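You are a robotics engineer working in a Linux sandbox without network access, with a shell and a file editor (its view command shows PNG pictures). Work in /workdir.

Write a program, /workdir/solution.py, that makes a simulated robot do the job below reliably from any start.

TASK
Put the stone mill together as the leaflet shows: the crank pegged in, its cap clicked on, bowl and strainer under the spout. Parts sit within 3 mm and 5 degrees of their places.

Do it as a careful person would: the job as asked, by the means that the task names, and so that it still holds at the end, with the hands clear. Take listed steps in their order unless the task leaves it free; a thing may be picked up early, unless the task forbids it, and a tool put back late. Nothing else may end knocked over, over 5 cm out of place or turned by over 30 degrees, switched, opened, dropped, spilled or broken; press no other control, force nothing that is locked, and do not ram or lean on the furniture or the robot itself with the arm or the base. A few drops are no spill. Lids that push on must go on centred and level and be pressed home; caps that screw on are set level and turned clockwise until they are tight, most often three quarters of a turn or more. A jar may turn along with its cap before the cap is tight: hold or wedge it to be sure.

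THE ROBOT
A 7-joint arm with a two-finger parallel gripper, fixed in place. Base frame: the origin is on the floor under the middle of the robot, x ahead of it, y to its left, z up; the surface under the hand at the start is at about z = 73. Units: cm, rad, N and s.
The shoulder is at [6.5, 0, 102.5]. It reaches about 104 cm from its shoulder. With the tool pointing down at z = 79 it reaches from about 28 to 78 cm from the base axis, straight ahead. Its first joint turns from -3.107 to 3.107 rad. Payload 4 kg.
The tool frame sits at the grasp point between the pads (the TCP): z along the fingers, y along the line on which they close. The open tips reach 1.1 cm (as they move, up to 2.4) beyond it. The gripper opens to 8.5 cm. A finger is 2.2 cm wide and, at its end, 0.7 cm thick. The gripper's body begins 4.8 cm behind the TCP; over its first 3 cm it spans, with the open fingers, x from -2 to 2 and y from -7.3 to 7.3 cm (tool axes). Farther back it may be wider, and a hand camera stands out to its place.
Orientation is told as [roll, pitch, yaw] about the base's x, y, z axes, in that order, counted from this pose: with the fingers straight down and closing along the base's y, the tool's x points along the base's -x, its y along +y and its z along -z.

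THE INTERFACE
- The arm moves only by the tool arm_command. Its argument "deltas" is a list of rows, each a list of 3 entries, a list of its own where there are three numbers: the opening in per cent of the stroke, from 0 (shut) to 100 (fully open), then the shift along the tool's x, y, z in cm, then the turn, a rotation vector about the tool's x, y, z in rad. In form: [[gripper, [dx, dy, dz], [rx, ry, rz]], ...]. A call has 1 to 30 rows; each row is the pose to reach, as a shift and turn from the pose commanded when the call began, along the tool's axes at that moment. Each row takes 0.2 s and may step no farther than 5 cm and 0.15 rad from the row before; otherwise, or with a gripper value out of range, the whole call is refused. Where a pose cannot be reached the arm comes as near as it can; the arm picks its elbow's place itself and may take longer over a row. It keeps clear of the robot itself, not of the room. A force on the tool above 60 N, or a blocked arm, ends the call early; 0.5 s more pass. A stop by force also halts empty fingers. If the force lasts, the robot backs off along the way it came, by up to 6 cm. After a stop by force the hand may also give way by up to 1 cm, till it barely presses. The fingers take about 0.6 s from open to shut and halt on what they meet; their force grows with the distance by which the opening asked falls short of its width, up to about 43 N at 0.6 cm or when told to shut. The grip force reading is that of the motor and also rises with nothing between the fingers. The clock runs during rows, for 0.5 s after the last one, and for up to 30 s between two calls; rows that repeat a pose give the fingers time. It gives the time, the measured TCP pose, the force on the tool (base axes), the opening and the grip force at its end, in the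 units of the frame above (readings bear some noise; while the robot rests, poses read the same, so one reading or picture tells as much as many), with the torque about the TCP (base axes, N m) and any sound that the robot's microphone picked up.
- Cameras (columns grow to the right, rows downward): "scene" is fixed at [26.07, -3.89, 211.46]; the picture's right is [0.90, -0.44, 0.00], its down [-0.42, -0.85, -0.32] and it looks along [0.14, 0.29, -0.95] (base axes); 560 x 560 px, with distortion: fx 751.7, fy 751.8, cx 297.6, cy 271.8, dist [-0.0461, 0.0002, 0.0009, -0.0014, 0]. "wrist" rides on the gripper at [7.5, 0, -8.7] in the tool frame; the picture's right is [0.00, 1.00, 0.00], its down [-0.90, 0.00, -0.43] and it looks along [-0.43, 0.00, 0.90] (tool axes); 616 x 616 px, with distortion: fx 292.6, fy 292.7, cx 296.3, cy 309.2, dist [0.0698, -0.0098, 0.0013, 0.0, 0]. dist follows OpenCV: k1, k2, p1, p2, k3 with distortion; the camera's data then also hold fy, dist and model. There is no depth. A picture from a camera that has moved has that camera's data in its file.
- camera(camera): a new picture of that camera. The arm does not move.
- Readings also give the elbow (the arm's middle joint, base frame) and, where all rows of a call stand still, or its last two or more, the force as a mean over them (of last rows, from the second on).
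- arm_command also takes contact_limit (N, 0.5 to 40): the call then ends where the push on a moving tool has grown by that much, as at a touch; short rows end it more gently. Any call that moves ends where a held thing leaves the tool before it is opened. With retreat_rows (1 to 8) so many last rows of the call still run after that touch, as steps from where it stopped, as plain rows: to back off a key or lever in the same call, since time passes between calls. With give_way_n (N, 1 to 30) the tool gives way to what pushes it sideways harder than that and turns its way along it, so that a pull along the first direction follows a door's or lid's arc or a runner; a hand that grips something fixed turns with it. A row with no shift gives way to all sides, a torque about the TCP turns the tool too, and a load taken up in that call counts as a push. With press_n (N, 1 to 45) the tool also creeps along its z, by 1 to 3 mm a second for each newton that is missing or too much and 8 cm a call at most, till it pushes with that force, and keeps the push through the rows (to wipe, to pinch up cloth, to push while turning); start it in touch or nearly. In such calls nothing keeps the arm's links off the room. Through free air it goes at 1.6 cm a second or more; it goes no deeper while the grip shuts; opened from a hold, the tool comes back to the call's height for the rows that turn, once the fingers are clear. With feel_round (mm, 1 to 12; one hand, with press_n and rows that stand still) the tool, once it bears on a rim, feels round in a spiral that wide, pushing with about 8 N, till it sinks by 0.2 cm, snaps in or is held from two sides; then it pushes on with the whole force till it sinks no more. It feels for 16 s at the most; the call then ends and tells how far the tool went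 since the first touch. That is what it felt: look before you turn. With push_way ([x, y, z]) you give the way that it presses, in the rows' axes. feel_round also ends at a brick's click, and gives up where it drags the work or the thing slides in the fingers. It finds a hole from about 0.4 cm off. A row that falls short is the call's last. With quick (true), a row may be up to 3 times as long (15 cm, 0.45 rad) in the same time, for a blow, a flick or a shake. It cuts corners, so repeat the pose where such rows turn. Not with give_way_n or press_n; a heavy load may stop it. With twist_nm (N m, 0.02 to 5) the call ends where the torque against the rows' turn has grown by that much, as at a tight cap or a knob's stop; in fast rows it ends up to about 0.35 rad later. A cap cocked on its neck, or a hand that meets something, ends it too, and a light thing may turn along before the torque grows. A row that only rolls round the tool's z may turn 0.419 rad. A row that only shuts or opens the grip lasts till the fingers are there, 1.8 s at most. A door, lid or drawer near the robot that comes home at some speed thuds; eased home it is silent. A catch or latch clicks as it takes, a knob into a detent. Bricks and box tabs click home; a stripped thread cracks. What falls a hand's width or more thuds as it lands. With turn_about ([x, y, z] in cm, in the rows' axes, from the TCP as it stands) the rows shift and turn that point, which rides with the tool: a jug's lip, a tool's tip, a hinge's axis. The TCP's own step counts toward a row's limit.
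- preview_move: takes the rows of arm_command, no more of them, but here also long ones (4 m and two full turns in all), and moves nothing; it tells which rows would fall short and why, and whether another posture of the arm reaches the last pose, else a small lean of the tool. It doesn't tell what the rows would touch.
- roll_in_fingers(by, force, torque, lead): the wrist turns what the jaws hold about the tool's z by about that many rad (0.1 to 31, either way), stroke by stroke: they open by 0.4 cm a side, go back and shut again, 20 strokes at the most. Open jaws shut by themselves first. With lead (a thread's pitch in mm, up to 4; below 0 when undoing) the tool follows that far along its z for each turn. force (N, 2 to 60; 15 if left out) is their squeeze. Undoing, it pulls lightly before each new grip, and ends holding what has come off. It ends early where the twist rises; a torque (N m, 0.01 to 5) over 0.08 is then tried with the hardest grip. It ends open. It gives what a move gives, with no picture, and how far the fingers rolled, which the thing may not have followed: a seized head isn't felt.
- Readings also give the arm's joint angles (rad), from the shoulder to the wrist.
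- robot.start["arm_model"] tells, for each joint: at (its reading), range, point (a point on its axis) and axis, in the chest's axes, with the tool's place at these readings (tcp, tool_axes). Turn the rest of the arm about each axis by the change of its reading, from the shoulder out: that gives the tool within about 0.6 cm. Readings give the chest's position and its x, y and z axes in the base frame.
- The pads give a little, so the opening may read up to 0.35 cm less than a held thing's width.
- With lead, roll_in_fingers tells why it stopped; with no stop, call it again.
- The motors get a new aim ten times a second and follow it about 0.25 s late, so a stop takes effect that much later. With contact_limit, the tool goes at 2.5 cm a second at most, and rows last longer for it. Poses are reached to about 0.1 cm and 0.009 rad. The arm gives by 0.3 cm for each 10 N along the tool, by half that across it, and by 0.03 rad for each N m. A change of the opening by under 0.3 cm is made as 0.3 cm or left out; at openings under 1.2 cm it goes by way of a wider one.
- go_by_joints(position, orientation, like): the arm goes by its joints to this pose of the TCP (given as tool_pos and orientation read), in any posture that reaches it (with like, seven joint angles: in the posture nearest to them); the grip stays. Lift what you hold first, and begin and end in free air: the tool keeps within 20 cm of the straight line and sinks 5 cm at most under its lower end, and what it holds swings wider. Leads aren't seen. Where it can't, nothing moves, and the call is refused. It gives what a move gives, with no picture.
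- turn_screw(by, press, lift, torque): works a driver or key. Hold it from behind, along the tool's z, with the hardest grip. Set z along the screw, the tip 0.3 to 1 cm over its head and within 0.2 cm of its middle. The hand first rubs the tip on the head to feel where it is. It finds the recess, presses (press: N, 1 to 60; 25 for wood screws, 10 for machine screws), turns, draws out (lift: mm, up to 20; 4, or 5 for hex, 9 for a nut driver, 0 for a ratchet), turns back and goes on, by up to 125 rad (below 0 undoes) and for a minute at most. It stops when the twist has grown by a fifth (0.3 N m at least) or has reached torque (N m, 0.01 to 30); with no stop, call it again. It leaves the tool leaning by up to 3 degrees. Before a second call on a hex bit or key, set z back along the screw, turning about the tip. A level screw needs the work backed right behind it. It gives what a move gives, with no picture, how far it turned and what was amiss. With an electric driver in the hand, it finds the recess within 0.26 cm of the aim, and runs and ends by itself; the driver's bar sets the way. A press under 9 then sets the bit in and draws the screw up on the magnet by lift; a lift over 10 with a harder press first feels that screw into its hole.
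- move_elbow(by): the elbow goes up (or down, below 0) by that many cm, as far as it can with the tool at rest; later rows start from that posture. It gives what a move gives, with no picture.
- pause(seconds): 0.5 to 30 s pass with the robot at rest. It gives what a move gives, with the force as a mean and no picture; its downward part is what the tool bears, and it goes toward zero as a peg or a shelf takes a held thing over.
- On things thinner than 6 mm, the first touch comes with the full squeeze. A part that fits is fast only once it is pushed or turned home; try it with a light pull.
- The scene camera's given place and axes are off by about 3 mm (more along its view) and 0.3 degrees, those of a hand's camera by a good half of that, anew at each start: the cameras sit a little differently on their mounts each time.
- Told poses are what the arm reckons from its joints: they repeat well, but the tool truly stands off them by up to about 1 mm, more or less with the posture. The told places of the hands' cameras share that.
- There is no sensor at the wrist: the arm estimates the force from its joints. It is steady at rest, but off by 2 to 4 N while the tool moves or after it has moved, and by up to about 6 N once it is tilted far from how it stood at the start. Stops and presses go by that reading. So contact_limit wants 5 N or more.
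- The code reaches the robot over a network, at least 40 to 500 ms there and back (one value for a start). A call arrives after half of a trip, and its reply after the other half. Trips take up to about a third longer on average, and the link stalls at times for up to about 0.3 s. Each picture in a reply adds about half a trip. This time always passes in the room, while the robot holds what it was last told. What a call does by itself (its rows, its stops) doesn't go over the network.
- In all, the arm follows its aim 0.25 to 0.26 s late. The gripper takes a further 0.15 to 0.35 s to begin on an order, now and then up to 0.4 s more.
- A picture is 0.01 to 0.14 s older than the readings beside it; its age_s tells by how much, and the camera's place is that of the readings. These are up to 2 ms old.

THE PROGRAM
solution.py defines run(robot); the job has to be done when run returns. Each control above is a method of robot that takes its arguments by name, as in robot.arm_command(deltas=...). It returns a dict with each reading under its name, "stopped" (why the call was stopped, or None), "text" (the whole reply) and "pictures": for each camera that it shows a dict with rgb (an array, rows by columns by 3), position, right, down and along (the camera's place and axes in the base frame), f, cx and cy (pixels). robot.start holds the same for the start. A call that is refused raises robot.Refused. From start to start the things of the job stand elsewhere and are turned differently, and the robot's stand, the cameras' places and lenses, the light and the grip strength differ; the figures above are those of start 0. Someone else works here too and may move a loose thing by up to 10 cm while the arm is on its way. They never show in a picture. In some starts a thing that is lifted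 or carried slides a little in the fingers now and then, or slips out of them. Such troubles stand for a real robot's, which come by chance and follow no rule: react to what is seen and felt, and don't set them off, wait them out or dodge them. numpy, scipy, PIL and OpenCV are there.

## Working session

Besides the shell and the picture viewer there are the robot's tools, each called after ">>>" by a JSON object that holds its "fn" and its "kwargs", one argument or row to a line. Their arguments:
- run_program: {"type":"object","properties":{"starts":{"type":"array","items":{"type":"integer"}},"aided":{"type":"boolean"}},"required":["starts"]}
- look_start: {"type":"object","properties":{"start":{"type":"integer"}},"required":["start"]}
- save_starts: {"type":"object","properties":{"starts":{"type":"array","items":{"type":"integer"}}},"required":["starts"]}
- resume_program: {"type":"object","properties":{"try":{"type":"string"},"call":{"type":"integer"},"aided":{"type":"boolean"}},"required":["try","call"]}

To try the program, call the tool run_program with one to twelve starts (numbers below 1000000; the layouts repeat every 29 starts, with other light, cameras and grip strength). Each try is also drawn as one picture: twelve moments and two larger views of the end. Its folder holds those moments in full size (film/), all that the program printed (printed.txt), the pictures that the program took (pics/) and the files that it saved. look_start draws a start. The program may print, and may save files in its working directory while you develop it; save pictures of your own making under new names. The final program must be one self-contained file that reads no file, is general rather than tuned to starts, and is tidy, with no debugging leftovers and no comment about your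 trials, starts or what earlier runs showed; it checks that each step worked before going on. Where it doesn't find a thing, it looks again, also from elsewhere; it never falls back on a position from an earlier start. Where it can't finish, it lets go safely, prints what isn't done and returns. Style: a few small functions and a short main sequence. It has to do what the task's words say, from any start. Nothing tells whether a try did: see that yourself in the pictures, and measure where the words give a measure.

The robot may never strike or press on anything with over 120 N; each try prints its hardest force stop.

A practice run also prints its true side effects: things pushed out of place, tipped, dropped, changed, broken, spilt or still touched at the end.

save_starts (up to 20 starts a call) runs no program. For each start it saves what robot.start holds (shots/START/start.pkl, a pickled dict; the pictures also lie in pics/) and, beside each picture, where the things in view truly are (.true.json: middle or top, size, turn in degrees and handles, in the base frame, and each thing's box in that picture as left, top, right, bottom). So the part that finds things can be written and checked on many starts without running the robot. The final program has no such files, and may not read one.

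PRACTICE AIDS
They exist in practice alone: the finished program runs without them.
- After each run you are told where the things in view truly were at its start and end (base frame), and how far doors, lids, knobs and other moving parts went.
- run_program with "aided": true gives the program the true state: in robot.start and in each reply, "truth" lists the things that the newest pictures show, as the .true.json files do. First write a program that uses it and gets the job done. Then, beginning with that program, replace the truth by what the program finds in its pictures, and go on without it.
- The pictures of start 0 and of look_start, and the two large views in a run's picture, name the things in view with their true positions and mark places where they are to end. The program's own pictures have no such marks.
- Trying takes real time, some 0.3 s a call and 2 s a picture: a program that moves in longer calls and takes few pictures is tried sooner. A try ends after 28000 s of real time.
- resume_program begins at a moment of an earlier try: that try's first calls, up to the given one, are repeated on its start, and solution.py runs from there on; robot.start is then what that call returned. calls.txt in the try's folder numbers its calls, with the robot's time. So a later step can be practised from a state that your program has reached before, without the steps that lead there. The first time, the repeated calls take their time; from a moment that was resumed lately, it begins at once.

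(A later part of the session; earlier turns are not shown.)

```bash
cd /workdir && cat src/d_arm.py src/e_bench.py
```

```text
# ---------------------------------------------------------------- the arm

SHOULDER = np.array([6.0, 0.0, 102.5])
UPPER_ARM, FOREARM, HAND = 42.08, 31.43, 31.0
LONGEST_SPAN = 72.9
TOOL_AT_ZERO = np.diag([-1.0, 1, -1])
OPEN = 8.5
MAST_AZIMUTH = 1.15  # Farther left than this, an upright upper arm would meet the head of the robot's mast.


class Trouble(Exception):
    """A step did not go as it should."""


class Failure(Exception):
    """The job cannot be finished."""


def span_to(tool):
    return np.linalg.norm(tool(-HAND * UP) - SHOULDER)


def posture(tool):
    """Joint angles that reach this pose with the elbow up, or None."""
    wrist, span = tool(-HAND * UP) - SHOULDER, span_to(tool)
    if not 26 < span < LONGEST_SPAN:
        return None
    base = np.arctan2(wrist[1], wrist[0])
    elbow = np.arccos((span ** 2 - UPPER_ARM ** 2 - FOREARM ** 2) / (2 * UPPER_ARM * FOREARM))
    lift = np.arccos(wrist[2] / span) - np.arctan2(FOREARM * np.sin(elbow), UPPER_ARM + FOREARM * np.cos(elbow))
    R = (spin(UP * base) @ spin(Y * (lift + elbow))).T @ tool.R
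    roll, bend, twist = np.arctan2(R[1, 2], R[0, 2]), np.arccos(R[2, 2]), np.arctan2(R[2, 1], R[2, 0])
    if bend > 1.95 or abs(roll) > 2.0 or abs(twist) > 2.85 or base > MAST_AZIMUTH + 0.05 and -0.05 < lift < 0.42:
        return None
    return [base, lift, 0.0, elbow, -roll, bend, twist]


def within_reach(tool):
    """The same TCP, with the wrist leaned toward the shoulder as far as that needs."""
    across = unit(np.cross(tool.p - SHOULDER, UP))
    for _ in range(200):
        if span_to(tool) < LONGEST_SPAN:
            break
        tool = tool.turned(across * 0.004, tool.p)
    return tool


def to_polar(tool):
    """Radius, azimuth, height, lean (two numbers) and twist of the tool about the arm's base."""
    x, y, _ = tool.p - SHOULDER
    azimuth = np.arctan2(y, x)
    R = spin(-UP * azimuth) @ tool.R
    lean = unit(np.cross(-UP, R[:, 2])) * np.arccos(np.clip(-R[2, 2], -1, 1))
    return np.array([np.hypot(x, y), azimuth, tool.p[2], lean[0], lean[1], Pose(R=spin(-lean) @ R).yaw])


def from_polar(radius, azimuth, z, lean_x, lean_y, twist):
    R = spin(UP * azimuth) @ spin([lean_x, lean_y, 0]) @ hand([0, 0, 0], twist).R
    return Pose(SHOULDER * X + radius * heading(azimuth) + UP * z, R)


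def between(start, goal, stride):
    """Poses on the straight way from start to goal, the goal included."""
    step = np.r_[goal.p - start.p, turn_of(goal.R @ start.R.T)]
    count = int(max(np.linalg.norm(step[:3]) / stride, np.linalg.norm(step[3:]) / 0.11)) + 1
    return [start.nudged(step * k / count) for k in range(1, count + 1)]


def eye_of(picture):
    axes = np.array([picture["right"], picture["down"], picture["along"]]).T
    return Pose(picture["position"], spin(turn_of(axes)))


class Arm:
    """Moves the tool to poses in the base frame.

    held: the pose of the part in the fingers, if there is one. clicked: whether something was heard to snap home.
    """

    def __init__(self, robot):
        self.robot, self.opening, self.held, self.clicked = robot, OPEN, None, False
        self.note(robot.start)
        self.mount = self.told_mount = self.pose.inv() * eye_of(robot.start["pictures"]["wrist"])

    def listen(self, reply):
        self.clicked |= bool(re.search("heard.*(snap|click)", reply["text"]))

    def note(self, reply):
        self.pose = Pose(reply["tool_pos"], Rotation.from_euler("xyz", reply["orientation"]).as_matrix() @ TOOL_AT_ZERO)
        self.width, self.reply = reply["grip_width"], reply
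        self.listen(reply)
        if self.held and self.slipped():
            raise Trouble("it slipped out of the fingers")

    def slipped(self):
        return "left the tool" in str(self.reply["stopped"]) or self.width < 0.1

    def send(self, poses, **options):
        rows = [[float(self.opening / OPEN * 100), step.p.tolist(), turn_of(step.R).tolist()]
                for step in (self.pose.inv() * pose for pose in poses)]
        self.note(self.robot.arm_command(deltas=rows, **options))

    def follow(self, poses, **options):
        """Runs through the poses and tells whether the arm got to the last one."""
        while poses:
            rows = between(self.pose, poses[0], 4.5) + poses[1:]
            rows, poses = rows[:29], rows[29:]
            self.send(rows + rows[-1:], **options)
            if self.reply["stopped"] or np.linalg.norm(self.pose.p - rows[-1].p) > 1.5:
                return False
        return True

    def line(self, goal, stride=2.0, **options):
        return self.follow(between(self.pose, goal, stride), **options)

    def press(self, way, force, poses=()):
        poses = [self.pose, *poses]
        self.send(poses + poses[-1:] * 7, press_n=force, push_way=(way @ self.pose.R).tolist())

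    def raise_elbow(self):
        """Brings the elbow back up if it has drifted aside."""
        if abs(wrap(self.reply["joint angles"][2])) > 0.6:
            with suppress(self.robot.Refused):
                self.note(self.robot.move_elbow(by=10))

    def swing(self, goal):
        """Goes to a pose in free air by the joints, with the elbow up."""
        angles = Rotation.from_matrix(goal.R @ TOOL_AT_ZERO).as_euler("xyz")
        self.note(self.robot.go_by_joints(position=goal.p.tolist(), orientation=angles.tolist(),
                                          like=[float(a) for a in posture(goal)]))

    def grip(self, opening):
        self.opening = min(opening, OPEN)
        if opening:
            self.held = None
        self.send([self.pose] * 2)

    def picture(self):
        reply = self.robot.camera(camera="wrist")
        self.listen(reply)
        picture = reply["pictures"]["wrist"]
        self.pose = eye_of(picture) * self.told_mount.inv()
        return picture

    def look(self):
        return View(self.picture(), self.pose, self.mount, self.width)


# ---------------------------------------------------------------- what stands where

CELL, CORNER, CELLS = 0.25, np.array([-50.0, -80.0]), 720
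MARGINS = (0.25, 0.75, 2.0)
LEDGE_HEIGHT, LEDGE_WIDTH = TABLE + 33, 8.0


def map_at(grid, points):
    cells = ((points[..., :2] - CORNER) / CELL).astype(int).clip(0, CELLS - 1)
    return grid[cells[..., 0], cells[..., 1]]


class Relief:
    """A height map of things, and copies in which they are widened by each of the MARGINS."""

    def __init__(self, ground, solids):
        self.heights = ground.copy()
        for solid, pose in solids:
            cells = ((pose(solid.points)[:, :2] - CORNER) / CELL).astype(int).clip(0, CELLS - 1)
            (i0, j0), (i1, j1) = cells.min(0), cells.max(0) + 1
            feet = np.dstack([*((np.mgrid[i0:i1, j0:j1] + 0.5) * CELL + CORNER[:, None, None]),
                              np.zeros((i1 - i0, j1 - j0))])
            enter, leave = solid.stretch(pose.inv()(feet), pose.R[2])
            patch = self.heights[i0:i1, j0:j1]
            np.maximum(patch, np.where(enter < leave, leave, TABLE), out=patch)
        self.widened = [cv2.dilate(self.heights, cv2.getStructuringElement(
            cv2.MORPH_ELLIPSE, (int(2 * margin / CELL) + 1,) * 2)) for margin in MARGINS]

    def sunk(self, points, margin):
        """How deep the deepest of these points is in the widened things."""
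        return (map_at(self.widened[MARGINS.index(margin)], points) - points[..., 2]).max(-1)

    def gaps(self, level):
        """A map of the distance to the nearest thing that rises over this level; it is below 0 within one."""
        free = self.heights < level
        return (ndimage.distance_transform_edt(free) - ndimage.distance_transform_edt(~free)) * CELL


class Bench:
    """The table and the poses of the things, as last seen.

    site: the bed's pose, as seen from several sides. lost: the things that have to be found again.
    alarms: how often each was missed in passing. decoys: the poses in which each seemed to be but was not.
    """

    def __init__(self):
        self.poses, self.mounted, self.lost = {}, {"bed"}, set()
        self.alarms, self.decoys = Counter(), defaultdict(list)
        self.site, self.table, self.half_length, self.azimuth = Pose(), Pose(), np.inf, 0.0
        self.ground = np.full((CELLS, CELLS), TABLE, np.float32)

    def solids(self, without=None):
        return [(solid, pose) for name, pose in self.poses.items() if name != without
                for solid in SHAPES[name].solids]

    def relief(self, without=None, floor=TABLE):
        return Relief(self.ground.clip(floor), self.solids(without))

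    def inboard(self, points):
        """How far points are from the table's ends, where walls and ledges may be."""
        return self.half_length - abs(self.table.inv()(points)[..., 1])

    def depth(self, points):
        """How far points are from the table's front edge and ends."""
        return np.minimum(self.inboard(points), self.table.inv()(points)[..., 0])

    def fouls_wall(self, points):
        return (self.inboard(points) < np.where(points[..., 2] > LEDGE_HEIGHT, LEDGE_WIDTH, 1.5)).any()

    def misled(self, name, pose):
        """How often a thing was looked for in vain near this pose."""
        return sum(np.linalg.norm(pose(middle(name)) - decoy(middle(name))) < 2 for decoy in self.decoys[name])

    def to_do(self):
        return [part for part in PARTS if part.name not in self.mounted]

    def place_of(self, part):
        place = self.poses[part.parent] * part.place
        return upright(place.p, self.poses["bed"].yaw) if part.name == "strainer" else place

    def move(self, name, pose):
        """Notes a thing's new pose; what is mounted on it or stuck in it goes along."""
        riders = [part.name for part in PARTS if part.parent == name and part.name in self.mounted]
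        if name == "block":
            riders = [rider for rider, home in HOMES.items()
                      if np.linalg.norm(self.poses[rider].p - self.poses[name](home.p)) < 1]
        for rider in riders:
            self.move(rider, pose * self.poses[name].inv() * self.poses[rider])
        self.poses[name] = Pose(pose.p, spin(turn_of(pose.R)))


def table_grid(spacing, centre=SHOULDER, radius=105):
    steps = np.arange(-radius, radius, spacing)
    offsets = np.stack(np.meshgrid(steps, steps), -1).reshape(-1, 2)
    offsets = offsets[np.linalg.norm(offsets, axis=1) < radius]
    return np.c_[centre[:2] + offsets, np.full(len(offsets), TABLE)]


def find_table(views):
    """A frame in the middle of the table's front edge, x pointing across it, and half the length seen."""
    grid, green = table_grid(0.7), False
    for view in views:
        chance, shown = lookup(cv2.erode(view.chances["table"], np.ones((5, 5))), view.project(grid))
        green = green | (shown & (chance > 0.7))
    points = grid[green]
    points = points[KDTree(points).query_ball_point(points, 3, return_length=True) > 20]
    yaw = max(around(720), key=lambda a: ((points - SHOULDER) @ heading(a)).min())
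    local = upright([0, 0, 0], -yaw)(points)
    low, high = local.min(0), local.max(0)
    return upright([0, 0, 0], yaw) * Pose([low[0], (low[1] + high[1]) / 2, TABLE]), (high[1] - low[1]) / 2


def map_clutter(bench, views):
    """A height map of whatever else hides the table. It is taken to rise steeply from its near side."""
    cells = np.mgrid[0:160, -200:200].transpose(1, 2, 0) / 2
    points = bench.table(np.dstack([cells, np.zeros(cells.shape[:2])]))
    free = hidden = card = False
    for view in views:
        known = np.zeros(view.rgb.shape[:2], np.uint8)
        for solid, pose in bench.solids() + view.blinds:
            cv2.fillConvexPoly(known, cv2.convexHull(view.project(pose(solid.points)).astype(np.int32)), 1)
        pixels, known = view.project(points), cv2.dilate(known, np.ones((9, 9)))
        flat, shown = lookup(view.chances["table"] + view.chances["card"], pixels)
        free |= shown & (flat > 0.7)
        card |= shown & (lookup(view.chances["card"], pixels)[0] > 0.5)
        hidden |= shown & (lookup(known, pixels)[0] == 0)
    hidden = ndimage.binary_opening(hidden & ~ndimage.binary_opening(free, iterations=2), iterations=3)
    heights = np.zeros(hidden.shape, np.float32)
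    for row in range(1, len(heights)):
        heights[row] = hidden[row] * (ndimage.maximum_filter1d(heights[row - 1], 3) + 1).clip(2, 28)
    cells = np.mgrid[0:CELLS, 0:CELLS].transpose(1, 2, 0) * CELL + CORNER
    index = (bench.table.inv()(np.dstack([cells, np.zeros((CELLS, CELLS))]))[..., :2] * 2 + [0, 200]).T
    return TABLE + ndimage.map_coordinates(np.maximum(heights, np.float32(0.1) * card), index, order=0).T


# ---------------------------------------------------------------- finding things

ABSENT, FOUND, FAIR, LIKELY, CERTAIN = 0.15, 0.3, 0.45, 0.6, 0.85
SAMPLES = 24

Match = namedtuple("Match", "pose score")


@lru_cache(None)
def insides(solid):
    """Points all through a solid, clear of its surface."""
    shrink = max(0.7, 1 - 2 / solid.radius)
    return solid.middle + shrink * (spread(solid.filling(solid.radius / 7), 2 * SAMPLES) - solid.middle)


@lru_cache(None)
def probes(name, rest):
    """For each colour of a resting thing: points that show it from above, and points just beside those."""
    solids, found = coloured(name, rest), []
    sky = rest.inv()(UP * 1e4)
    for colour in dict.fromkeys(solid.colour for solid in solids):
        inner, outer = [], []
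        for solid in (s for s in solids if s.colour == colour):
            rim, normals = contour(solid.points, rest(solid.points)[:, :2] * 20)
            outer.append(rim + normals @ rest.R[:2] * (0.5 + 0.05 * solid.radius))
            inner.append(insides(solid))
        inner, outer = np.vstack(inner), np.vstack(outer)
        for solid in solids:
            if solid.colour == colour:
                outer = outer[~solid.hides(sky, outer - 30 * rest.R[2], 0.3)]
            else:
                inner = inner[~solid.hides(sky, inner, 0.0)]
        if len(inner):
            found.append((colour, rest(spread(inner, SAMPLES)), rest(spread(outer, SAMPLES))))
    return found


def unclaimed(view, colour, others):
    """Where the view shows this material outside of the things already known."""
    chance = view.chances[colour].copy()
    for solid, pose in others:
        if solid.colour == colour:
            pixels = view.project(pose(solid.points)).astype(np.int32)
            cv2.fillConvexPoly(chance, cv2.convexHull(pixels), 0)
    return chance


def share(view, chance, points):
    """The mean chance over each row of points; less if few of them are in the picture."""
    values, shown = lookup(chance, view.project(points))
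    return (values * shown).sum(-1) / np.maximum(shown.sum(-1), 0.6 * shown.shape[-1])


def guesses(views, name, rest, spots, others):
    """The poses in which a thing's colours agree best with the pictures, each with the views that show it best."""
    size = np.ptp(corners(name), axis=0).max()
    turns = [upright([0, 0, 0], yaw) for yaw in directions(name, rest, 36 if size > 12.5 else 16)]
    maps = [{colour: unclaimed(view, colour, others) for colour, _, _ in probes(name, rest)} for view in views]
    turned = [(colour, np.array([turn(inner) for turn in turns]), np.array([turn(outer) for turn in turns]))
              for colour, inner, outer in probes(name, rest)]

    def contrast(which, spots, count):
        return np.array([sum(share(view, chance[colour], spots[:, None] + inner[which, :count])
                             - share(view, chance[colour], spots[:, None] + outer[which, :count])
                             for colour, inner, outer in turned) for view, chance in zip(views, maps)])

    def agreed(scores):
        return np.sort(scores, 0)[-2:].mean(0)

    hearts = spots[:, None] + rest(middle(name)) + ring(size / 12, 0, count=5)
    spots = spots[agreed([share(view, sum(chance.values()), hearts) for view, chance in zip(views, maps)]) > 0.2]
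    which, spots = np.repeat(np.arange(len(turns)), len(spots)), np.tile(spots, (len(turns), 1))
    for count, keep in ((6, 3000), (SAMPLES, 200)):
        scores = contrast(which, spots, count)
        best = np.argsort(-agreed(scores))[:keep]
        which, spots, scores = which[best], spots[best], scores[:, best]
    kept = []
    for index, spot, score in zip(which, spots, scores.T):
        pose = turns[index] * rest + spot
        if len(kept) < 4 and all(apart(name, pose, other) > 1 + size / 8 for other, _ in kept):
            kept.append((pose, [views[v] for v in np.argsort(-score)[:3]]))
    return kept


def apart(name, a, b):
    """How far two poses of a thing differ at its ends."""
    ends = corners(name)[::7] * (UP if name in ROUND else 1)
    return np.linalg.norm(a(ends) - b(ends), axis=1).max()


def colour_match(views, name, pose, others):
    """How well a thing's colours fill its outline and end there, from 0 to 1."""
    shape, within, beyond = SHAPES[name], {}, []
    known = others + [(solid, pose) for solid in shape.solids]
    for view in views:
        points, normals, colours = outline(view, shape, pose, others)
        for solid in coloured(name, pose):
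            inner = pose(insides(solid))
            inner = inner[view.sees(inner, others + [(s, pose) for s in shape.solids if s.colour != solid.colour])]
            within.setdefault(solid, []).extend(lookup(view.chances[solid.colour], view.project(inner))[0])
        for colour in set(colours) & {solid.colour for solid in coloured(name, pose)}:
            pixels, outward = view.project(pose(points))[colours == colour], normals[colours == colour]
            within.setdefault("rim", []).extend(lookup(view.chances[colour], pixels - 2 * outward)[0])
            beyond.extend(lookup(unclaimed(view, colour, known), pixels + 3 * outward)[0])
    shares = [np.log(np.mean(values) + 0.02) for values in within.values() if len(values) > 8]
    return float(np.clip(1.3 * np.exp(np.mean(shares)) - np.mean(beyond), 0, 1)) if shares and beyond else 0.0


def loose_slack(name, pose, shift, lift, tilt, yaw):
    """Slack for a thing that rests somewhere: it may be off, tilted or turned about its middle."""
    arm = pose.p - pose(middle(name))
    return ([np.r_[move, 0, 0, 0] for move in (shift * X, shift * Y, lift * UP)]
            + [np.r_[np.cross(turn, arm), turn] for turn in (tilt * X, tilt * Y, yaw * UP)])


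def judge(views, name, pose, others, slack, reaches=(8, 5, 3, 2, 2)):
    """Fits a thing near this pose. Returns the pose and how well edges and colour agree, from 0 to 1."""
    pose, support = fit(views, SHAPES[name], pose, slack, others, reaches)
    return Match(pose, support * colour_match(views, name, pose, others))


def best_of(matches):
    return max(matches, key=lambda match: match.score, default=Match(None, 0.0))


def first_or_best(matches, enough):
    """The first match if it is good enough, which spares working out the others."""
    first = next(matches)
    return first if first.score > enough else best_of([first, *matches])


def lookalikes(name, pose):
    """The pose, and another that is easily taken for it."""
    if name == "crank":
        return [pose, pose * Pose().turned(np.pi * UP, middle(name))]
    if name == "hopper" and 0.05 < pose.tilt < 0.6:
        return [pose, pose.turned(np.cross(pose.R[:, 2], UP), pose(4.3 * UP))]
    return [pose]


def in_sight(view, name, pose, others):
    """The share of a thing that the view shows."""
    return view.sees(pose(np.vstack([insides(solid) for solid in SHAPES[name].solids])), others).mean()


def refit(bench, views, name, pose, shift):
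    """Fits a loose thing that is within about this shift of the pose. Little of it in sight counts against it."""
    others, reaches = bench.solids(without=name), (4 + 6 * shift, 3 + 3 * shift, 4, 2, 2)
    tilt = 0.06 if name == "hopper" else 0.1 / np.ptp(corners(name), axis=0).max()
    pose, score = best_of(judge(views, name, each, others, loose_slack(name, each, shift, 0.12, tilt, 0.15), reaches)
                          for each in lookalikes(name, pose))
    return Match(pose, score * min(1, 2.5 * max(in_sight(view, name, pose, others) for view in views)))


def detect(bench, views, name, near=SHOULDER, radius=90, standing=False):
    """The likeliest pose of a loose thing in these views, standing or in any way that it can rest."""
    size, best = np.ptp(corners(name), axis=0), Match(None, 0.0)
    if name in HOMES and "block" in bench.poses:
        best = refit(bench, views, name, bench.poses["block"] * HOMES[name], 0.1)
    if name == "bed" and name in bench.poses:
        best = refit(bench, views, name, bench.poses[name], 0.3)
    if best.score > FAIR:
        return best
    spacing = np.clip(np.sort(size)[1] / 6, 0.3, 2)
    spots = table_grid(spacing, near, radius)
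    spots = spots[(bench.depth(spots) > 0) & (map_at(cv2.dilate(bench.ground, np.ones((17, 17))), spots) < TABLE + 5)]
    spots[:, 2] = map_at(bench.relief(without=name).heights, spots) if size.max() < 9 else TABLE
    for rest in resting_poses(name)[:1 if standing else None]:
        if best.score > LIKELY:
            spots = spots[np.linalg.norm(spots - best.pose.p, axis=1) < size.max()]
        matches = [refit(bench, shown, name, pose, spacing)
                   for pose, shown in guesses(views, name, rest, spots, bench.solids(without=name))]
        found = best_of(match._replace(score=match.score * 0.7 ** bench.misled(name, match.pose)) for match in matches)
        best = found if found.score > best.score + 0.03 else best
        if best.score > CERTAIN:
            break
    return best


def detect_all(bench, views, least):
    """Notes the things that match this well and returns the names of the others. Each that is found helps with the rest."""
    for name in 2 * THINGS:
        if name not in bench.poses and (name not in HOMES or "block" in bench.poses):
            match = detect(bench, views, name, standing=least > FOUND)
            if match.score > least:
                bench.poses[name] = match.pose
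    return [name for name in THINGS if name not in bench.poses]


def take_stock(bench, views, but=None):
    """Notes as lost the loose things that these views should show close by in their old places, and do not."""
    for name in set(THINGS) - (bench.mounted - {"bed"}) - {but}:
        pose, others = bench.poses[name], bench.solids(without=name)
        shown = [view for view in views if np.linalg.norm((view.eye.p - pose.p)[:2]) < 30
                 and in_sight(view, name, pose, others) > (0.3 if name == "bed" else 0.7)]
        slack = loose_slack(name, pose, 0.4, 0.12, 0.02, 0.1)
        if shown and bench.alarms[name] < 2 and fit(shown, SHAPES[name], pose, slack, others)[1] < 0.5:
            bench.lost.add(name)
            bench.alarms[name] += 1
```

```bash
cd /workdir && cat src/f_plan.py
```

```text
# ---------------------------------------------------------------- planning grasps and ways

LEANS = np.radians([0, 10, -10, 20, -20, 30, -30])
BOWL_SLOPE = 0.16
CLEARANCE = 2.5
DRAGGING = 2.0

# pose: the part's, turned to suit. grasp: the tool in the part's frame. width: between the fingers.
# The part is mounted, unless there is a target to set it down at or a shift to slide it by.
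Plan = namedtuple("Plan", "cost pose grasp width target shift", defaults=[None] * 5)
NO_PLAN = Plan(np.inf)


def cheapest(plans):
    return min(plans, key=lambda plan: plan.cost, default=NO_PLAN)


def pinch(point, yaw, lean, width):
    """The tool pose that has the ends of the pads at this point."""
    return hand(point, yaw, lean) * Pose(UP * (0.5 - tip_reach(width)))


def mounting_grasps(part):
    """Ways to hold a part so that it can go into its place."""
    def at(x, y, yaw, lean):
        return pinch([x, y, part.tips + 0.5 + 0.61 * abs(np.sin(lean))], yaw, lean, part.width)

    if part.name == "stone":
        x = (5 - part.width / 2) * (1 if part is STONE_BY_RIM else -1)
        return [at(x, 0, side * np.pi / 2, 0) for side in (-1, 1)]
    if part.name == "bowl":
        return [at(0, 4 * side, 0, lean).turned(-side * BOWL_SLOPE * X, np.array([0, 4 * side, 3.2]))
                for side in (-1, 1) for lean in LEANS]
    x = {"crank": -2.2, "strainer": 6.0}.get(part.name, 0)
    return [at(x, 0, yaw, lean) for yaw in (0, np.pi)[:1 + (part.name not in ROUND)] for lean in LEANS]


def turning_grasps(part):
    """Ways to hold a part by its waist from any side, or else by its ends, each with the width between the fingers."""
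    waist, length = UP * part.waist, corners(part.name)[:, 2].max()
    grasps = [(pinch(waist, yaw, lean, part.width), part.width) for yaw in (0, np.pi) for lean in around(48)]
    if length < 7 and part.name != "hopper":
        grasps += [(Pose(UP * length / 2, spin(X * np.pi / 2)) * pinch([x, 0, 0], yaw, lean, length), length)
                   for x in (0, 0.5, -0.5, 0.9, -0.9) for yaw in (0, np.pi)
                   for lean in around(1 if part.name in ROUND else 48)]
    return grasps


def opening_for(width):
    return width and min(OPEN, max(width + 1.6, 2.4))


def effort(bench, relief, tool, width, rise):
    """How awkward it is to have the tool here on a part this wide; endless if it cannot be."""
    joints = tool.R[2, 2] < -0.35 and abs(tool.R[2, 1]) < 0.3 and posture(tool + UP * rise) and posture(tool)
    if not joints:
        return np.inf
    pads, links, rest = map(tool, gripper_points(round(opening_for(width), 1)))
    pads = np.vstack([pads, tool(gripper_points(round(width, 1))[0])])
    if (max(relief.sunk(pads, 0.25) + 0.05, relief.sunk(links, 0.25) + 0.3, relief.sunk(rest, 0.75) + 0.5) > 0
            or bench.fouls_wall(rest) or bench.fouls_wall(rest + UP * 10)):
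        return np.inf
    crowding = sum(np.clip(relief.sunk(points, margin) + room, 0, 1)
                   for points, margin, room in ((pads, 0.75, 0.1), (links, 0.75, 1), (links, 2.0, 0), (rest, 2.0, 2)))
    span, wrist_radius = span_to(tool + UP * rise), np.hypot(*(tool(-HAND * UP) - SHOULDER)[:2])
    strain = 0.1 * joints[6] ** 2 + 0.3 * joints[4] ** 2 + 0.3 * max(0, span - 70) + 0.3 * max(0, 26 - wrist_radius)
    return crowding + strain + 1.5 * (np.pi - tool.tilt)


def overload(tool):
    """The cost of holding the stone with the tool here. Far out, the shoulder cannot bear it."""
    return 0.4 * max(0, to_polar(tool)[0] - 64) ** 2


def best_stone_place(bench, relief, part, grasp):
    """The stone may go on turned, to spare shoulder and wrist. It is then turned home, with a new grasp if need be."""
    plans = []
    for sense in (1, -1):
        blocked = False
        for angle in around(24)[:13]:
            pose = bench.place_of(part) * upright([0, 0, 0], sense * angle)
            blocked |= effort(bench, relief, pose * grasp, part.width, 0) == np.inf
            cost = effort(bench, relief, pose * grasp, part.width, part.depth + 1) + overload(pose * grasp)
            plans.append(Plan(cost + angle + (angle > 0) + 4 * blocked, pose))
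    return cheapest(plans)


def free_turn(bench, tool, width, angle):
    """The turn nearest to this angle, either way round, that the tool can give the stone on its pin."""
    relief, reached = bench.relief(without="stone"), []
    for goal in (angle, angle - 2 * np.pi * np.sign(angle)):
        turns = np.linspace(0, goal, int(abs(goal) / 0.13) + 2)
        free = [effort(bench, relief, tool.turned(UP * turn, bench.poses["stone"].p), width, 0) < np.inf
                for turn in turns[1:-1]]
        if all(free):
            return goal
        reached.append(turns[free.index(False)])
    return min(reached, key=lambda turn: abs(wrap(angle - turn)))


def best_place(bench, relief, part, grasp):
    """The easiest turn of a part in its place for this grasp."""
    if part is PART["stone"]:
        return best_stone_place(bench, relief, part, grasp)
    rise = part.depth + 1 if part.way[2] else 0
    return cheapest(Plan(effort(bench, relief, pose * grasp, part.width, rise), pose)
                    for pose in equivalents(part.name, bench.place_of(part)))


def plan_mounting(bench, relief, part):
    """The grasp that serves best both where the part lies and where it goes."""
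    best, poses = NO_PLAN, equivalents(part.name, bench.poses[part.name], flips=True)
    for grasp in mounting_grasps(part):
        taking = cheapest(Plan(effort(bench, relief, pose * grasp, part.width, 1), pose, grasp, part.width)
                          for pose in poses)
        if taking.cost < best.cost:
            blind = grasp.R[0, 0] * {"crank": -1, "strainer": 1}.get(part.name, 0) > 0
            cost = taking.cost + 3 * blind + best_place(bench, relief, part, grasp).cost
            best = cheapest([best, taking._replace(cost=cost)])
    return best


def ways_to_lift(bench, relief, part, pose):
    """The easiest form of each turning grasp, drawn up where the pads would meet the table."""
    plans, poses = [], equivalents(part.name, pose, flips=True)
    for grasp, width in turning_grasps(part):
        options = []
        for each in poses:
            tool = each * grasp
            if tool.R[2, 2] < -0.35 and abs(tool.R[2, 1]) < 0.3:
                pads = tool(gripper_points(round(width, 1))[0])
                lift = max(0, relief.sunk(pads, 0.25) + 0.12)
                if pads[:, 2].min() + lift < each(UP * part.waist)[2] - 0.25:
                    tool += UP * lift
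                    options.append(Plan(effort(bench, relief, tool, width, 3), each, each.inv() * tool, width))
        plans.append(cheapest(options))
    return [plan for plan in plans if plan.cost < np.inf]


def free_spots(bench, relief, near):
    """A few open places on the table that the arm reaches well."""
    spots = table_grid(1.0, radius=68)
    room = np.minimum(map_at(relief.gaps(TABLE + 0.05), spots), bench.depth(spots) - 3)
    appeal = (room.clip(None, 11) - 0.03 * np.linalg.norm(spots - near, axis=1)
              - 0.3 * (abs(np.hypot(*(spots - SHOULDER)[:, :2].T) - 52) - 8).clip(0))
    chosen = []
    for _ in range(3):
        chosen.append(spots[appeal.argmax()])
        appeal[np.linalg.norm(spots - chosen[-1], axis=1) < 10] = -np.inf
    return chosen


def ways_down(bench, relief, plans, rests, spots):
    """The plans with each target at which their grasp can set the part down, easiest first."""
    targets = [(upright(spot, yaw) * rest, 0.5 * rank) for rank, spot in enumerate(spots)
               for rest in rests for yaw in around(16)]
    found = [cheapest(plan._replace(target=target, cost=plan.cost + extra
                                    + effort(bench, relief, target * plan.grasp + UP * 0.1, plan.width, 3))
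                      for plan in plans) for target, extra in targets]
    return sorted((plan for plan in found if plan.cost < np.inf), key=lambda plan: plan.cost)


def plan_righting(bench, relief, part):
    """A move that stands the part up in an open place, or else one after which that can be done."""
    pose, rests = bench.poses[part.name], resting_poses(part.name)
    spots, plans = free_spots(bench, relief, pose.p), ways_to_lift(bench, relief, part, pose)
    direct = cheapest(ways_down(bench, relief, plans, rests[:1], spots))
    if direct.cost < np.inf:
        return direct
    for plan in ways_down(bench, relief, plans, rests[1:], spots):
        if ways_down(bench, relief, ways_to_lift(bench, relief, part, plan.target), rests[:1], spots[:1]):
            return plan
    return NO_PLAN


def slides(relief, start):
    """The straight shifts toward the robot along which the stone meets nothing."""
    shifts = []
    for bearing in to_polar(start)[1] + np.radians(range(-75, 76, 15)):
        track = -heading(bearing) * np.arange(1.5, 17, 1.5)[:, None]
        clear = relief.sunk(ring(5, TABLE + 0.05, *start.p[:2]) + track[:, None], 0.75) < 0
        shifts += list(track[np.logical_and.accumulate(clear)])
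    return shifts


def plan_hooking(bench, relief, part):
    """The open fingers hook behind the stone to draw it nearer, in two moves if need be."""
    def outlook(pose):
        lifting = min(effort(bench, relief, pose * grasp, part.width, 1) + overload(pose * grasp)
                      for grasp in mounting_grasps(part))
        return min([lifting] + [DRAGGING + 1 + overload(pose + 0.8 * shift) for shift in slides(relief, pose)])

    stone, best = bench.poses["stone"], NO_PLAN
    for cost, shift in sorted(((outlook(stone + shift) + 0.05 * np.linalg.norm(shift), shift)
                               for shift in slides(relief, stone)), key=lambda pair: pair[0]):
        for lean in np.radians(range(0, 50, 5)) if DRAGGING + cost < best.cost else ():
            behind = upright(stone.p, np.arctan2(-shift[1], -shift[0]))
            tool = behind * hand([5.3, 0, 5.3], 0, lean) * Pose([1.1, 0, 2 - tip_reach(5)])
            hooking = np.mean([effort(bench, relief, tool + shift * k, 3.4, 2) for k in (0, 0.5, 1)])
            best = cheapest([best, Plan(DRAGGING + cost + hooking, stone, stone.inv() * tool, 3.4, shift=shift)])
    return best


def plan_sliding(bench, relief, part):
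    """The shut fingers press on a part that is hemmed in or far out, and draw it into the open."""
    pose = bench.poses[part.name]
    body = pose(corners(part.name))
    gaps = relief.gaps(body[:, 2].min() + 0.5)
    shifts = np.array([heading(bearing) * np.arange(0, 8.5, 0.5)[:, None] for bearing in around(24)])
    moved = body + shifts[:, :, None]
    room = np.minimum(map_at(gaps, moved), bench.depth(moved) - 2).min(2)
    free = np.logical_and.accumulate(room > min(room[0, 0], 1) - CELL, axis=1)
    far = (np.linalg.norm((pose.p + shifts - SHOULDER)[..., :2], axis=2) - 62).clip(0)
    gain = np.where(free, room.clip(None, 5) - 0.3 * far - 0.1 * np.linalg.norm(shifts, axis=2), -np.inf)
    shift = shifts.reshape(-1, 3)[gain.argmax()]
    spot = pose(UP * 0.5) if part.name in DISHES else np.r_[pose(middle(part.name))[:2], body[:, 2].max()]
    tools = [pinch(spot + UP * 0.5, yaw, lean, 0) for yaw in around(16) for lean in LEANS if shift.any()]
    return cheapest(Plan(sum(effort(bench, relief, tool + shift * k, 0, 2) for k in (0, 0.5, 1)),
                         pose, pose.inv() * tool, 0, shift=shift) for tool in tools)


def route(bench, relief, start, goal, points, stride):
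    """Poses that take the tool round the base to the goal, with these points of its frame clear of everything."""
    a, b = to_polar(start), to_polar(goal)
    change = abs(b - a)
    count = int(max(np.hypot(change[0], change[1] * max(a[0], b[0])) / 2.2, (change[1] + change[3:].sum()) / 0.1)) + 2
    even, options = np.linspace(0, 1, count), []
    late, early = even ** 3, 1 - (1 - even) ** 3
    for swinging, turning, dip in ((even, even, 0), (even, late, 0), (even, early, 0), (late, even, 0),
                                   (early, even, 0), (even, even, 8), (even, even, 16)):
        track = a + (b - a) * np.c_[even, swinging, even, turning, turning, turning]
        track[:, 0] -= dip * np.sin(np.pi * even)
        lifts = [relief.sunk(from_polar(*place)(points), 2.0) + CLEARANCE for place in track]
        floor = ndimage.maximum_filter1d(track[:, 2] + np.clip(lifts, 0, None), 3)
        track[:, 2] = np.minimum(np.maximum.accumulate(floor), np.maximum.accumulate(floor[::-1])[::-1])
        poses = [within_reach(from_polar(*place)) for place in track]
        faults = sum(bench.fouls_wall(pose(points)) + (not posture(pose)) for pose in poses)
        options.append((20 * faults + 0.3 * track[:, 2].max() + 0.1 * dip + (turning is not swinging), poses))
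    poses = [start] + min(options, key=lambda option: option[0])[1] + [goal]
    return [within_reach(pose) for pair in zip(poses, poses[1:]) for pose in between(*pair, stride)]
```

```bash
cd /workdir && cat src/g_steps.py
```

```text
# ---------------------------------------------------------------- looking round

BED_TOP = TABLE + 12  # The empty hand travels over this level, as things may have been moved.


def travel(arm, bench, goal, name=None):
    """Goes to the goal over everything, with the named part in the fingers if there is one."""
    points = list(gripper_points(round(arm.width if arm.held else arm.opening, 1)))
    if arm.held:
        points.append(arm.held(corners(name)[::3]))
    relief = bench.relief(without=name) if arm.held else bench.relief(floor=BED_TOP)
    if not arm.follow(route(bench, relief, arm.pose, goal, np.vstack(points), 1.2 if name == "stone" else 3.0)):
        raise Trouble("the arm was stopped on its way")
    arm.raise_elbow()


def clear_of(relief, tool, margin, room):
    """The tool pose, raised till the open hand has this much room over everything."""
    return within_reach(tool + UP * max(0, relief.sunk(tool(np.vstack(gripper_points(OPEN))), margin) + room))


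def overhead(arm, bench, azimuth, radius, z):
    """The tool pose in which the wrist camera looks straight down from about this place."""
    spot = SHOULDER * X + np.clip(radius, 32, 72) * heading(min(azimuth, MAST_AZIMUTH)) + UP * z
    along = bench.table.R @ Y * np.sign(bench.table.inv()(spot)[1])
    spot -= along * max(0, 17 - bench.inboard(spot))
    tool = hand([0, 0, 0], to_polar(Pose(spot))[1], np.radians(25))
    return clear_of(bench.relief(), tool + (spot - tool(arm.mount.p)), 2.0, 5)


def look_from(arm, bench, places, name=None):
    views = []
    for place in places:
        travel(arm, bench, overhead(arm, bench, *place), name)
        views.append(arm.look())
    return views


def survey_places(bench, round_number):
    """Camera places over the whole work area; they differ from round to round."""
    turn, out = 0.2 * np.sin(2 * round_number), 6 * (round_number % 3)
    return [(bench.azimuth + turn + aside, radius + out, 117) for aside, radius in
            ((0, 36), (0.5, 36), (-0.6, 36), (-0.35, 58), (0.3, 58))]


def places_round(point):
    radius, azimuth = to_polar(Pose(point))[:2]
    azimuth = min(azimuth, MAST_AZIMUTH - 8 / radius)
    return [(azimuth + aside / radius, radius + out, TABLE + 37) for aside, out in ((-8, -10), (0, 2), (8, -10))]


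def survey(arm, bench):
    """Finds the table, the wrist camera's true place and every thing of the job."""
    eye = eye_of(arm.robot.start["pictures"]["scene"])
    bench.azimuth = to_polar(eye * Pose(UP * (TABLE - eye.p[2]) / eye.R[2, 2]))[1] + 0.1
    places, shots = survey_places(bench, 0), []
    if (excess := to_polar(arm.pose)[1] - MAST_AZIMUTH + 0.2) > 0:
        arm.follow([arm.pose.turned(-UP * angle, SHOULDER) for angle in np.linspace(0, excess, 14)])
    with suppress(arm.robot.Refused):
        arm.swing(overhead(arm, bench, *places[0]))
    for place in places[:3]:
        travel(arm, bench, overhead(arm, bench, *place))
        shots.append((arm.picture(), arm.pose))
    arm.mount = calibrate([picture for picture, _ in shots], arm.mount, arm.width)
    views = [View(picture, tool, arm.mount, arm.width) for picture, tool in shots]
    bench.table, bench.half_length = find_table(views)
    views += look_from(arm, bench, places[3:])
    for number, least in enumerate((LIKELY, FAIR, FOUND, FOUND)):
        if number:
            views += look_from(arm, bench, survey_places(bench, number))
        if not (missing := detect_all(bench, views, least)):
            break
    else:
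        raise Failure("these were not found: " + ", ".join(missing))
    bench.site = bench.poses["bed"]
    bench.ground = map_clutter(bench, views)


def search(arm, bench, name, holding=None):
    """Finds a thing again: round where it last was, then ever more widely. Returns the views taken."""
    near, views = bench.poses[name](middle(name)), []
    for number, places in enumerate([places_round(near)] + [survey_places(bench, k) for k in range(3)]):
        views += look_from(arm, bench, places, holding)
        match = detect(bench, views, name, *((near, 22) if number == 0 else ()))
        if name in PART and PART[name].parent in bench.mounted:
            placed = in_place(bench, views, PART[name])
            match = placed if placed.score > max(match.score, FAIR) else match
        if match.score > (LIKELY, FAIR, FOUND, FOUND)[number]:
            bench.move(name, match.pose)
            bench.site = match.pose if name == "bed" else bench.site
            bench.lost.discard(name)
            return views
    raise Failure("the %s was not found again" % name)


# ---------------------------------------------------------------- measuring at close range

# How far each part of the mill may be shifted and turned from its seat.
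PLAY = {"bed": [0.15, 0.15, 0.06, 0.001, 0.001, 0.005], "stone": [0.12, 0.12, 0.005, 0.001, 0.001, 0.05],
        "crank": [0.15, 0.15, 0.02, 0.005, 0.005, 0.02], "spindle": [0.08, 0.08, 0.03, 0.01, 0.01, 0],
        "bush": [0.07, 0.07, 0.03, 0, 0, 0], "bowl": [0.15, 0.15, 0.03, 0, 0, 0]}


def measure_mill(bench, views, name):
    """Measures the bed and each part on it up to the named one. Tells whether that one was seen."""
    if name != "bed":
        measure_mill(bench, views, PART[name].parent)
    starts = [bench.site if name == "bed" else bench.place_of(PART[name])]
    if name == "stone":
        last, centred = bench.poses[name], starts[0].p
        starts = [upright(p, last.yaw) for p in ([*last.p[:2], centred[2]], centred)]
    reaches = (4, 3, 2, 2) if name == "bed" else (8, 5, 3, 2, 2)
    match = best_of(judge(views, name, start, bench.solids(without=name), PLAY[name], reaches) for start in starts)
    if match.score > FOUND:
        bench.move(name, match.pose)
    return match.score > FOUND


def measure_held(arm, bench, view, part):
    """Measures how the part sits in the fingers, where it may have slid."""
    pads = view.tool(UP * (tip_reach(part.width) - 1))
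    x, y, z = view.tool.R.T

    def attempt(shift, turn):
        pose = (view.tool * arm.held).turned(turn * y, pads) + shift
        slack = [np.r_[move, 0, 0, 0] for move in (0.15 * x, 0.05 * y, 0.15 * z)]
        slack += [np.r_[np.cross(axis, pose.p - pads), axis] for axis in (0.01 * x, 0.04 * y, 0.01 * z)]
        return judge([view], part.name, pose, bench.solids(without=part.name), slack)

    match = attempt(0 * z, 0)
    if match.score < LIKELY:
        slid = best_of(attempt(along * z + across * x, turn) for along, across, turn in
                       ((0.5, 0, 0), (1, 0, 0), (-0.5, 0, 0), (0, 0.5, 0), (0, -0.5, 0),
                        (0, 0, 0.15), (0, 0, -0.15), (0.3, 0, 0.3), (0.3, 0, -0.3)))
        match = slid if slid.score > 1.2 * match.score + 0.05 else match
    if match.score > ABSENT:
        arm.held = view.tool.inv() * match.pose
    bench.poses[part.name] = view.tool * arm.held
    return match.score > ABSENT


def in_place(bench, views, part):
    """Fits a part in its place, which it may fall short of."""
    measure_mill(bench, views, part.parent)
    place = bench.place_of(part)
    if part.name == "stone":
        place = upright(place.p, bench.poses["stone"].yaw)
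    way = place.R @ part.way
    slack = [np.r_[move, 0, 0, 0] for move in (0.08 * X, 0.08 * Y, 0.04 * UP, 0.3 * way)]
    slack += [np.r_[0, 0, 0, turn] for turn in (0.01 * X, 0.01 * Y, 0.03 * UP)]
    return first_or_best((judge(views, part.name, place + shift, bench.solids(without=part.name), slack)
                          for shift in [0 * way, -0.6 * way, *ring(0.2, 0, count=4)]), CERTAIN)


def misfit(bench, part):
    """How far a part is short of its place, beside it, and tilted or turned from it."""
    pose, place = bench.poses[part.name], bench.place_of(part)
    offs = [place.inv() * each for each in equivalents(part.name, pose, flips=True)]
    off = min(offs, key=lambda each: each.tilt)
    angle = off.tilt if part.name in ROUND else np.linalg.norm(turn_of(off.R))
    return -off.p @ part.way, np.linalg.norm(np.cross(off.p, part.way)), angle


def entered(bench, part):
    short, beside, _ = misfit(bench, part)
    return short < part.depth - 0.3 and beside < 0.4 and bench.poses[part.name].R[2, 2] ** 2 > 0.98


def seated(arm, bench, part):
    if part.name == "cap":
        return arm.clicked
    short, beside, angle = misfit(bench, part)
    return short < (0.18 if part.name == "crank" else 0.28) and beside < 0.3 and angle < 0.075


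def review(arm, bench):
    """Looks at the mill from three sides, and strikes off the parts that have left their places."""
    views = look_from(arm, bench, places_round(bench.poses["bed"](5 * X)))
    for name, later in UNSECURED.items():
        if name in bench.mounted and later not in bench.mounted:
            match = in_place(bench, views, PART[name])
            bench.move(name, match.pose)
            if match.score < ABSENT:
                bench.lost.add(name)
            if name in bench.lost or not seated(arm, bench, PART[name]):
                bench.mounted.remove(name)


# ---------------------------------------------------------------- handling parts

def make_plan(bench, part):
    relief = bench.relief(without=part.name)
    plan = plan_mounting(bench, relief, part)
    if part.name == "stone" and not entered(bench, part):
        lifting = overload(plan.pose * plan.grasp) + 1 if plan.pose else np.inf
        if lifting > DRAGGING + 1:
            plan = cheapest([plan._replace(cost=lifting), plan_hooking(bench, relief, part)])
    elif plan.cost == np.inf and part.waist:
        plan = plan_righting(bench, relief, part)
    if plan.cost == np.inf and not entered(bench, part):
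        plan = plan_sliding(bench, relief, part)
    if plan.cost == np.inf:
        raise Trouble("the fingers cannot get at it")
    return plan


def over(plan, name, room):
    """The plan's grasp, raised till the finger tips are this far above the part."""
    tool = plan.pose * plan.grasp
    tips = tool(gripper_points(round(plan.width, 1))[0])[:, 2].min()
    return within_reach(tool + UP * (plan.pose(corners(name))[:, 2].max() + room - tips))


def hover(arm, bench, plan, name):
    """Brings the open hand close over a part and returns its view. From higher up it first checks the things around."""
    low = clear_of(bench.relief(), over(plan, name, 2.5), 0.75, 1)
    travel(arm, bench, clear_of(bench.relief(floor=BED_TOP), low, 0.75, CLEARANCE))
    view = arm.look()
    take_stock(bench, [view], but=name)
    if bench.lost:
        raise Trouble("these have been moved: " + ", ".join(bench.lost))
    if arm.pose.p[2] < low.p[2] + 1:
        return view
    if not arm.line(low, contact_limit=12):
        raise Trouble("the hand met something")
    return arm.look()


def approach(arm, bench, part):
    """Hovers over the part, measures it, and returns the plan for it as it lies."""
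    for _ in range(3):
        plan = make_plan(bench, part)
        views = [hover(arm, bench, plan, part.name)]
        match = first_or_best((refit(bench, views, part.name, plan.pose + shift, 0.5)
                               for shift in [0 * UP, *ring(0.8, 0, count=6)]), LIKELY)
        if match.score < FOUND:
            bench.decoys[part.name].append(plan.pose)
            raise Trouble("it is not where it was")
        bench.poses[part.name] = match.pose
        if apart(part.name, match.pose, plan.pose) < 0.8:
            return plan._replace(pose=match.pose)
    raise Trouble("it could not be measured")


def lower_onto(arm, plan, name, shift):
    """Brings the open fingers down round the part. Returns how far above the planned grasp they stopped."""
    goal, above = plan.pose * plan.grasp + shift, over(plan, name, 0.6) + shift
    arm.grip(opening_for(plan.width))
    if not arm.follow(between(arm.pose, above, 1.0) + between(above, goal, 0.4), contact_limit=10):
        arm.line(arm.pose + UP * 0.15)
    short = arm.pose.p[2] - goal.p[2]
    if short > (1.0 if name == "stone" else 0.5):
        raise Trouble("the fingers met something")
    return short


def take(arm, part, plan):
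    """Grips the part. On the stone, the inner finger goes down the middle of the feed hole."""
    goal, shift = plan.pose * plan.grasp, np.zeros(3)
    if part.name == "stone":
        shift = plan.pose.R @ X * np.sign(plan.grasp.p[0]) * ((opening_for(part.width) - part.width) / 2 - 0.13)
    goal += UP * lower_onto(arm, plan, part.name, shift)
    arm.opening = 0
    arm.line(goal)
    arm.grip(0)
    if abs(arm.width - plan.width) > 0.5:
        raise Trouble("the fingers did not close on it")
    arm.held = Pose([*goal.p[:2], arm.pose.p[2]], goal.R).inv() * plan.pose


def release(arm, bench, part):
    """Opens the fingers a little, lifts them off the part, and then opens them wide."""
    if arm.held:
        bench.move(part.name, arm.pose * arm.held)
    arm.grip(arm.width + (0.4 if part.name == "stone" else 1.4))
    arm.line(clear_of(bench.relief(without=part.name), arm.pose + UP * 5, 0.75, 1))
    arm.grip(OPEN)


def slide(arm, bench, part, plan):
    """Draws a part over the table, with open fingers hooked behind it or with shut ones pressed on it."""
    lower_onto(arm, plan, part.name, 0 * UP)
    if plan.width:
        arm.line(arm.pose + (plan.shift + 1.4 * unit(plan.shift)), 0.4, contact_limit=30)
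        arm.line(arm.pose + -unit(plan.shift))
    else:
        arm.press(-UP, 8)
        arm.press(-UP, 20 if part.name == "stone" else 8, between(arm.pose, arm.pose + plan.shift, 0.4))
        arm.line(arm.pose + UP, 0.3)
    bench.poses[part.name] = plan.pose + plan.shift
    release(arm, bench, part)


def set_down(arm, bench, part, target):
    travel(arm, bench, target * arm.held.inv() + UP * 2, part.name)
    measure_held(arm, bench, arm.look(), part)
    goal = target * arm.held.inv()
    arm.line(goal + UP * 0.5)
    arm.line(goal + UP * -0.25, 0.1, contact_limit=5)
    release(arm, bench, part)
    bench.poses[part.name] = target


def standing_off(bench, part, gap):
    """The shift from a part's place to where it is this far from going in. Bowl and strainer clear the spout."""
    outward = bench.poses["bed"].R @ X * (2 + gap) * (part.name in DISHES)
    return outward - bench.poses[part.parent].R @ part.way * (part.depth + gap)


def carry_to_mill(arm, bench, part):
    """Brings the held part near its place. Tells whether the mill is seen where it was."""
    place = best_place(bench, bench.relief(without=part.name), part, arm.held.inv())
    if not place.pose:
        raise Trouble("it cannot go in as it is held")
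    gap = 4 if part.name == "cap" else 2
    travel(arm, bench, place.pose * arm.held.inv() + standing_off(bench, part, gap), part.name)
    bench.poses[part.name] = arm.pose * arm.held
    return measure_mill(bench, [arm.look()], "bed")


def aim(arm, bench, part):
    """Measures the held part and the mill. Returns the tool pose at which the part is in its place."""
    view = arm.look()
    if not measure_held(arm, bench, view, part):
        raise Trouble("it is not in the fingers as it should be")
    measure_mill(bench, [view], part.parent)
    pose, place = bench.poses[part.name], bench.place_of(part)
    if part.name in ROUND + ("stone",):
        place = place * upright([0, 0, 0], (place.inv() * pose).yaw)
    return (place * SAG.inv() if part.name == "crank" else place) * arm.held.inv()


def push_in(arm, bench, part, goal):
    """Pushes the held part toward its place and tells whether it got there. The crank is rocked so as not to jam."""
    way = bench.poses[part.parent].R @ part.way
    arm.line(goal + way * 0.3, 0.15, contact_limit=5 if part.name in DISHES else 8)
    short = (goal.p - arm.pose.p) @ way
    if part.name == "crank" and short < part.depth - 0.5:
        crank = arm.pose * arm.held
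        arm.press(way, 12, [arm.pose.turned(0.03 * np.sin(2 * phase) * crank.R @ Y, crank([2.5, 0, 1]))
                            for phase in np.linspace(0, 2 * np.pi, 17)])
    elif short > 0.3 and part.name not in DISHES + ("cap",):
        arm.press(way, 12)
    measure_held(arm, bench, arm.look(), part)
    return misfit(bench, part)[0] < 0.45 or seated(arm, bench, part)


def steer_stone(arm, bench):
    """Turns and shifts the held stone on its pin till it is centred, with its socket away from the spout.

    It is swayed to and fro meanwhile, so that friction does not hold it back.
    """
    for _ in range(3):
        bench.move("stone", arm.pose * arm.held)
        measure_mill(bench, [arm.look()], "stone")
        pose, place = bench.poses["stone"], bench.place_of(PART["stone"])
        arm.held = arm.pose.inv() * pose
        angle, shift = free_turn(bench, arm.pose, arm.width, wrap(place.yaw - pose.yaw)), (place.p - pose.p) * (X + Y)
        if abs(angle) < 0.01 and np.linalg.norm(shift) < 0.08:
            return
        turns = np.r_[np.linspace(0, angle, int(abs(angle) / 0.07) + 2), angle + 0.04 * np.sin(around(12)), angle]
        arm.follow([arm.pose.turned(UP * turn, pose.p) + shift for turn in turns])


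def click_cap(arm):
    """Presses the cap ever harder until it is heard to snap on, or the crank gives way. Then eases off."""
    start = arm.pose
    for force in (13, 17, 22, 28):
        if not arm.clicked and start.p[2] - arm.pose.p[2] < 0.8:
            arm.press(-UP, force)
    arm.press(-UP, 3)


def insert(arm, bench, part):
    """Carries the held part to the mill and puts it in. Where it meets a rim, it is tried a little to each side."""
    if not carry_to_mill(arm, bench, part):
        measure_mill(bench, search(arm, bench, "bed", part.name), part.parent)
        carry_to_mill(arm, bench, part)
    for ahead, aside in 0.13 * np.array([(0, 0), (1, 0), (-1, 0), (0, 1), (0, -1), (2, 0), (-2, 0)]):
        for _ in range(4):
            before, goal = arm.pose, aim(arm, bench, part)
            arm.line(within_reach(goal + standing_off(bench, part, 0.5)))
            if np.linalg.norm(arm.pose.p - before.p) < 0.2:
                break
        way = bench.poses[part.parent].R @ part.way
        goal += ahead * np.cross(way, goal.R @ Y) + aside * goal.R @ Y
        arm.line(goal + way * -(part.depth + 0.4))
        if push_in(arm, bench, part, goal):
            return
        arm.line(goal + way * -(part.depth + 1.4), 0.5)
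    raise Trouble("it does not go in")


def handle(arm, bench, part):
    """Does the next thing that brings a part nearer to its place."""
    plan = approach(arm, bench, part)
    if plan.shift is not None:
        return slide(arm, bench, part, plan)
    take(arm, part, plan)
    if plan.target:
        return set_down(arm, bench, part, plan.target)
    if entered(bench, part):
        push_in(arm, bench, part, aim(arm, bench, part))
    else:
        arm.line(within_reach(arm.pose + UP * 2.5), 0.6)
        insert(arm, bench, part)
    if part.name == "stone":
        steer_stone(arm, bench)
    if part.name == "cap":
        click_cap(arm)
    release(arm, bench, part)
    match = in_place(bench, [arm.look()], part)
    if match.score < FOUND:
        raise Trouble("it is not in its place")
    bench.poses[part.name] = match.pose


def let_go(arm, bench, part):
    """Frees the hand; a part that is not yet on the mill is first set down in an open place."""
    if arm.held:
        bench.poses[part.name] = arm.pose * arm.held
    if arm.held and not arm.slipped() and not entered(bench, part):
        relief = bench.relief(without=part.name)
        holding = [Plan(0, None, arm.held.inv(), arm.width)]
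        plan = cheapest(ways_down(bench, relief, holding, resting_poses(part.name)[:1],
                                  free_spots(bench, relief, arm.pose.p)))
        if plan.target:
            with suppress(Trouble):
                return set_down(arm, bench, part, plan.target)
    release(arm, bench, part)


def centre_stone(arm, bench):
    """Work on the crank shifts and turns the stone within its play. This sets it right again."""
    for _ in range(3):
        with suppress(Trouble):
            travel(arm, bench, over(make_plan(bench, STONE_BY_RIM), "stone", 2.5))
            measure_mill(bench, [arm.look()], "stone")
            _, beside, angle = misfit(bench, STONE_BY_RIM)
            if beside < 0.1 and angle < 0.02:
                return
            take(arm, STONE_BY_RIM, make_plan(bench, STONE_BY_RIM))
            steer_stone(arm, bench)
        release(arm, bench, STONE_BY_RIM)


def advance(arm, bench, part):
    """Does the next step for this part: finding again what is lost, or handling it."""
    arm.clicked &= part.name == "cap"
    if arm.clicked:
        bench.lost.discard("cap")
    if bench.lost:
        name = min(bench.lost, key=THINGS.index)
        take_stock(bench, search(arm, bench, name), but=name)
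        if not bench.lost and len(bench.mounted) > 1:
            review(arm, bench)
        return
    if not seated(arm, bench, part):
        handle(arm, bench, part)
    if seated(arm, bench, part):
        bench.mounted.add(part.name)
        if part.name == "cap":
            centre_stone(arm, bench)
        if not bench.to_do():
            review(arm, bench)


def run(robot):
    arm, bench, steps = Arm(robot), Bench(), Counter()
    try:
        survey(arm, bench)
        while bench.to_do():
            part = bench.to_do()[0]
            steps[part.name] += 1
            if steps[part.name] > 20:
                raise Failure("the %s could not be put in its place" % part.name)
            try:
                advance(arm, bench, part)
            except (Trouble, robot.Refused) as trouble:
                print("%s: %s" % (part.name, trouble))
                let_go(arm, bench, part)
                bench.lost.add(part.name)
        print("The mill is put together.")
    except (Failure, Trouble, robot.Refused) as failure:
        print("Stopped, as %s. Not done: %s." % (failure, ", ".join(part.name for part in bench.to_do())))
```

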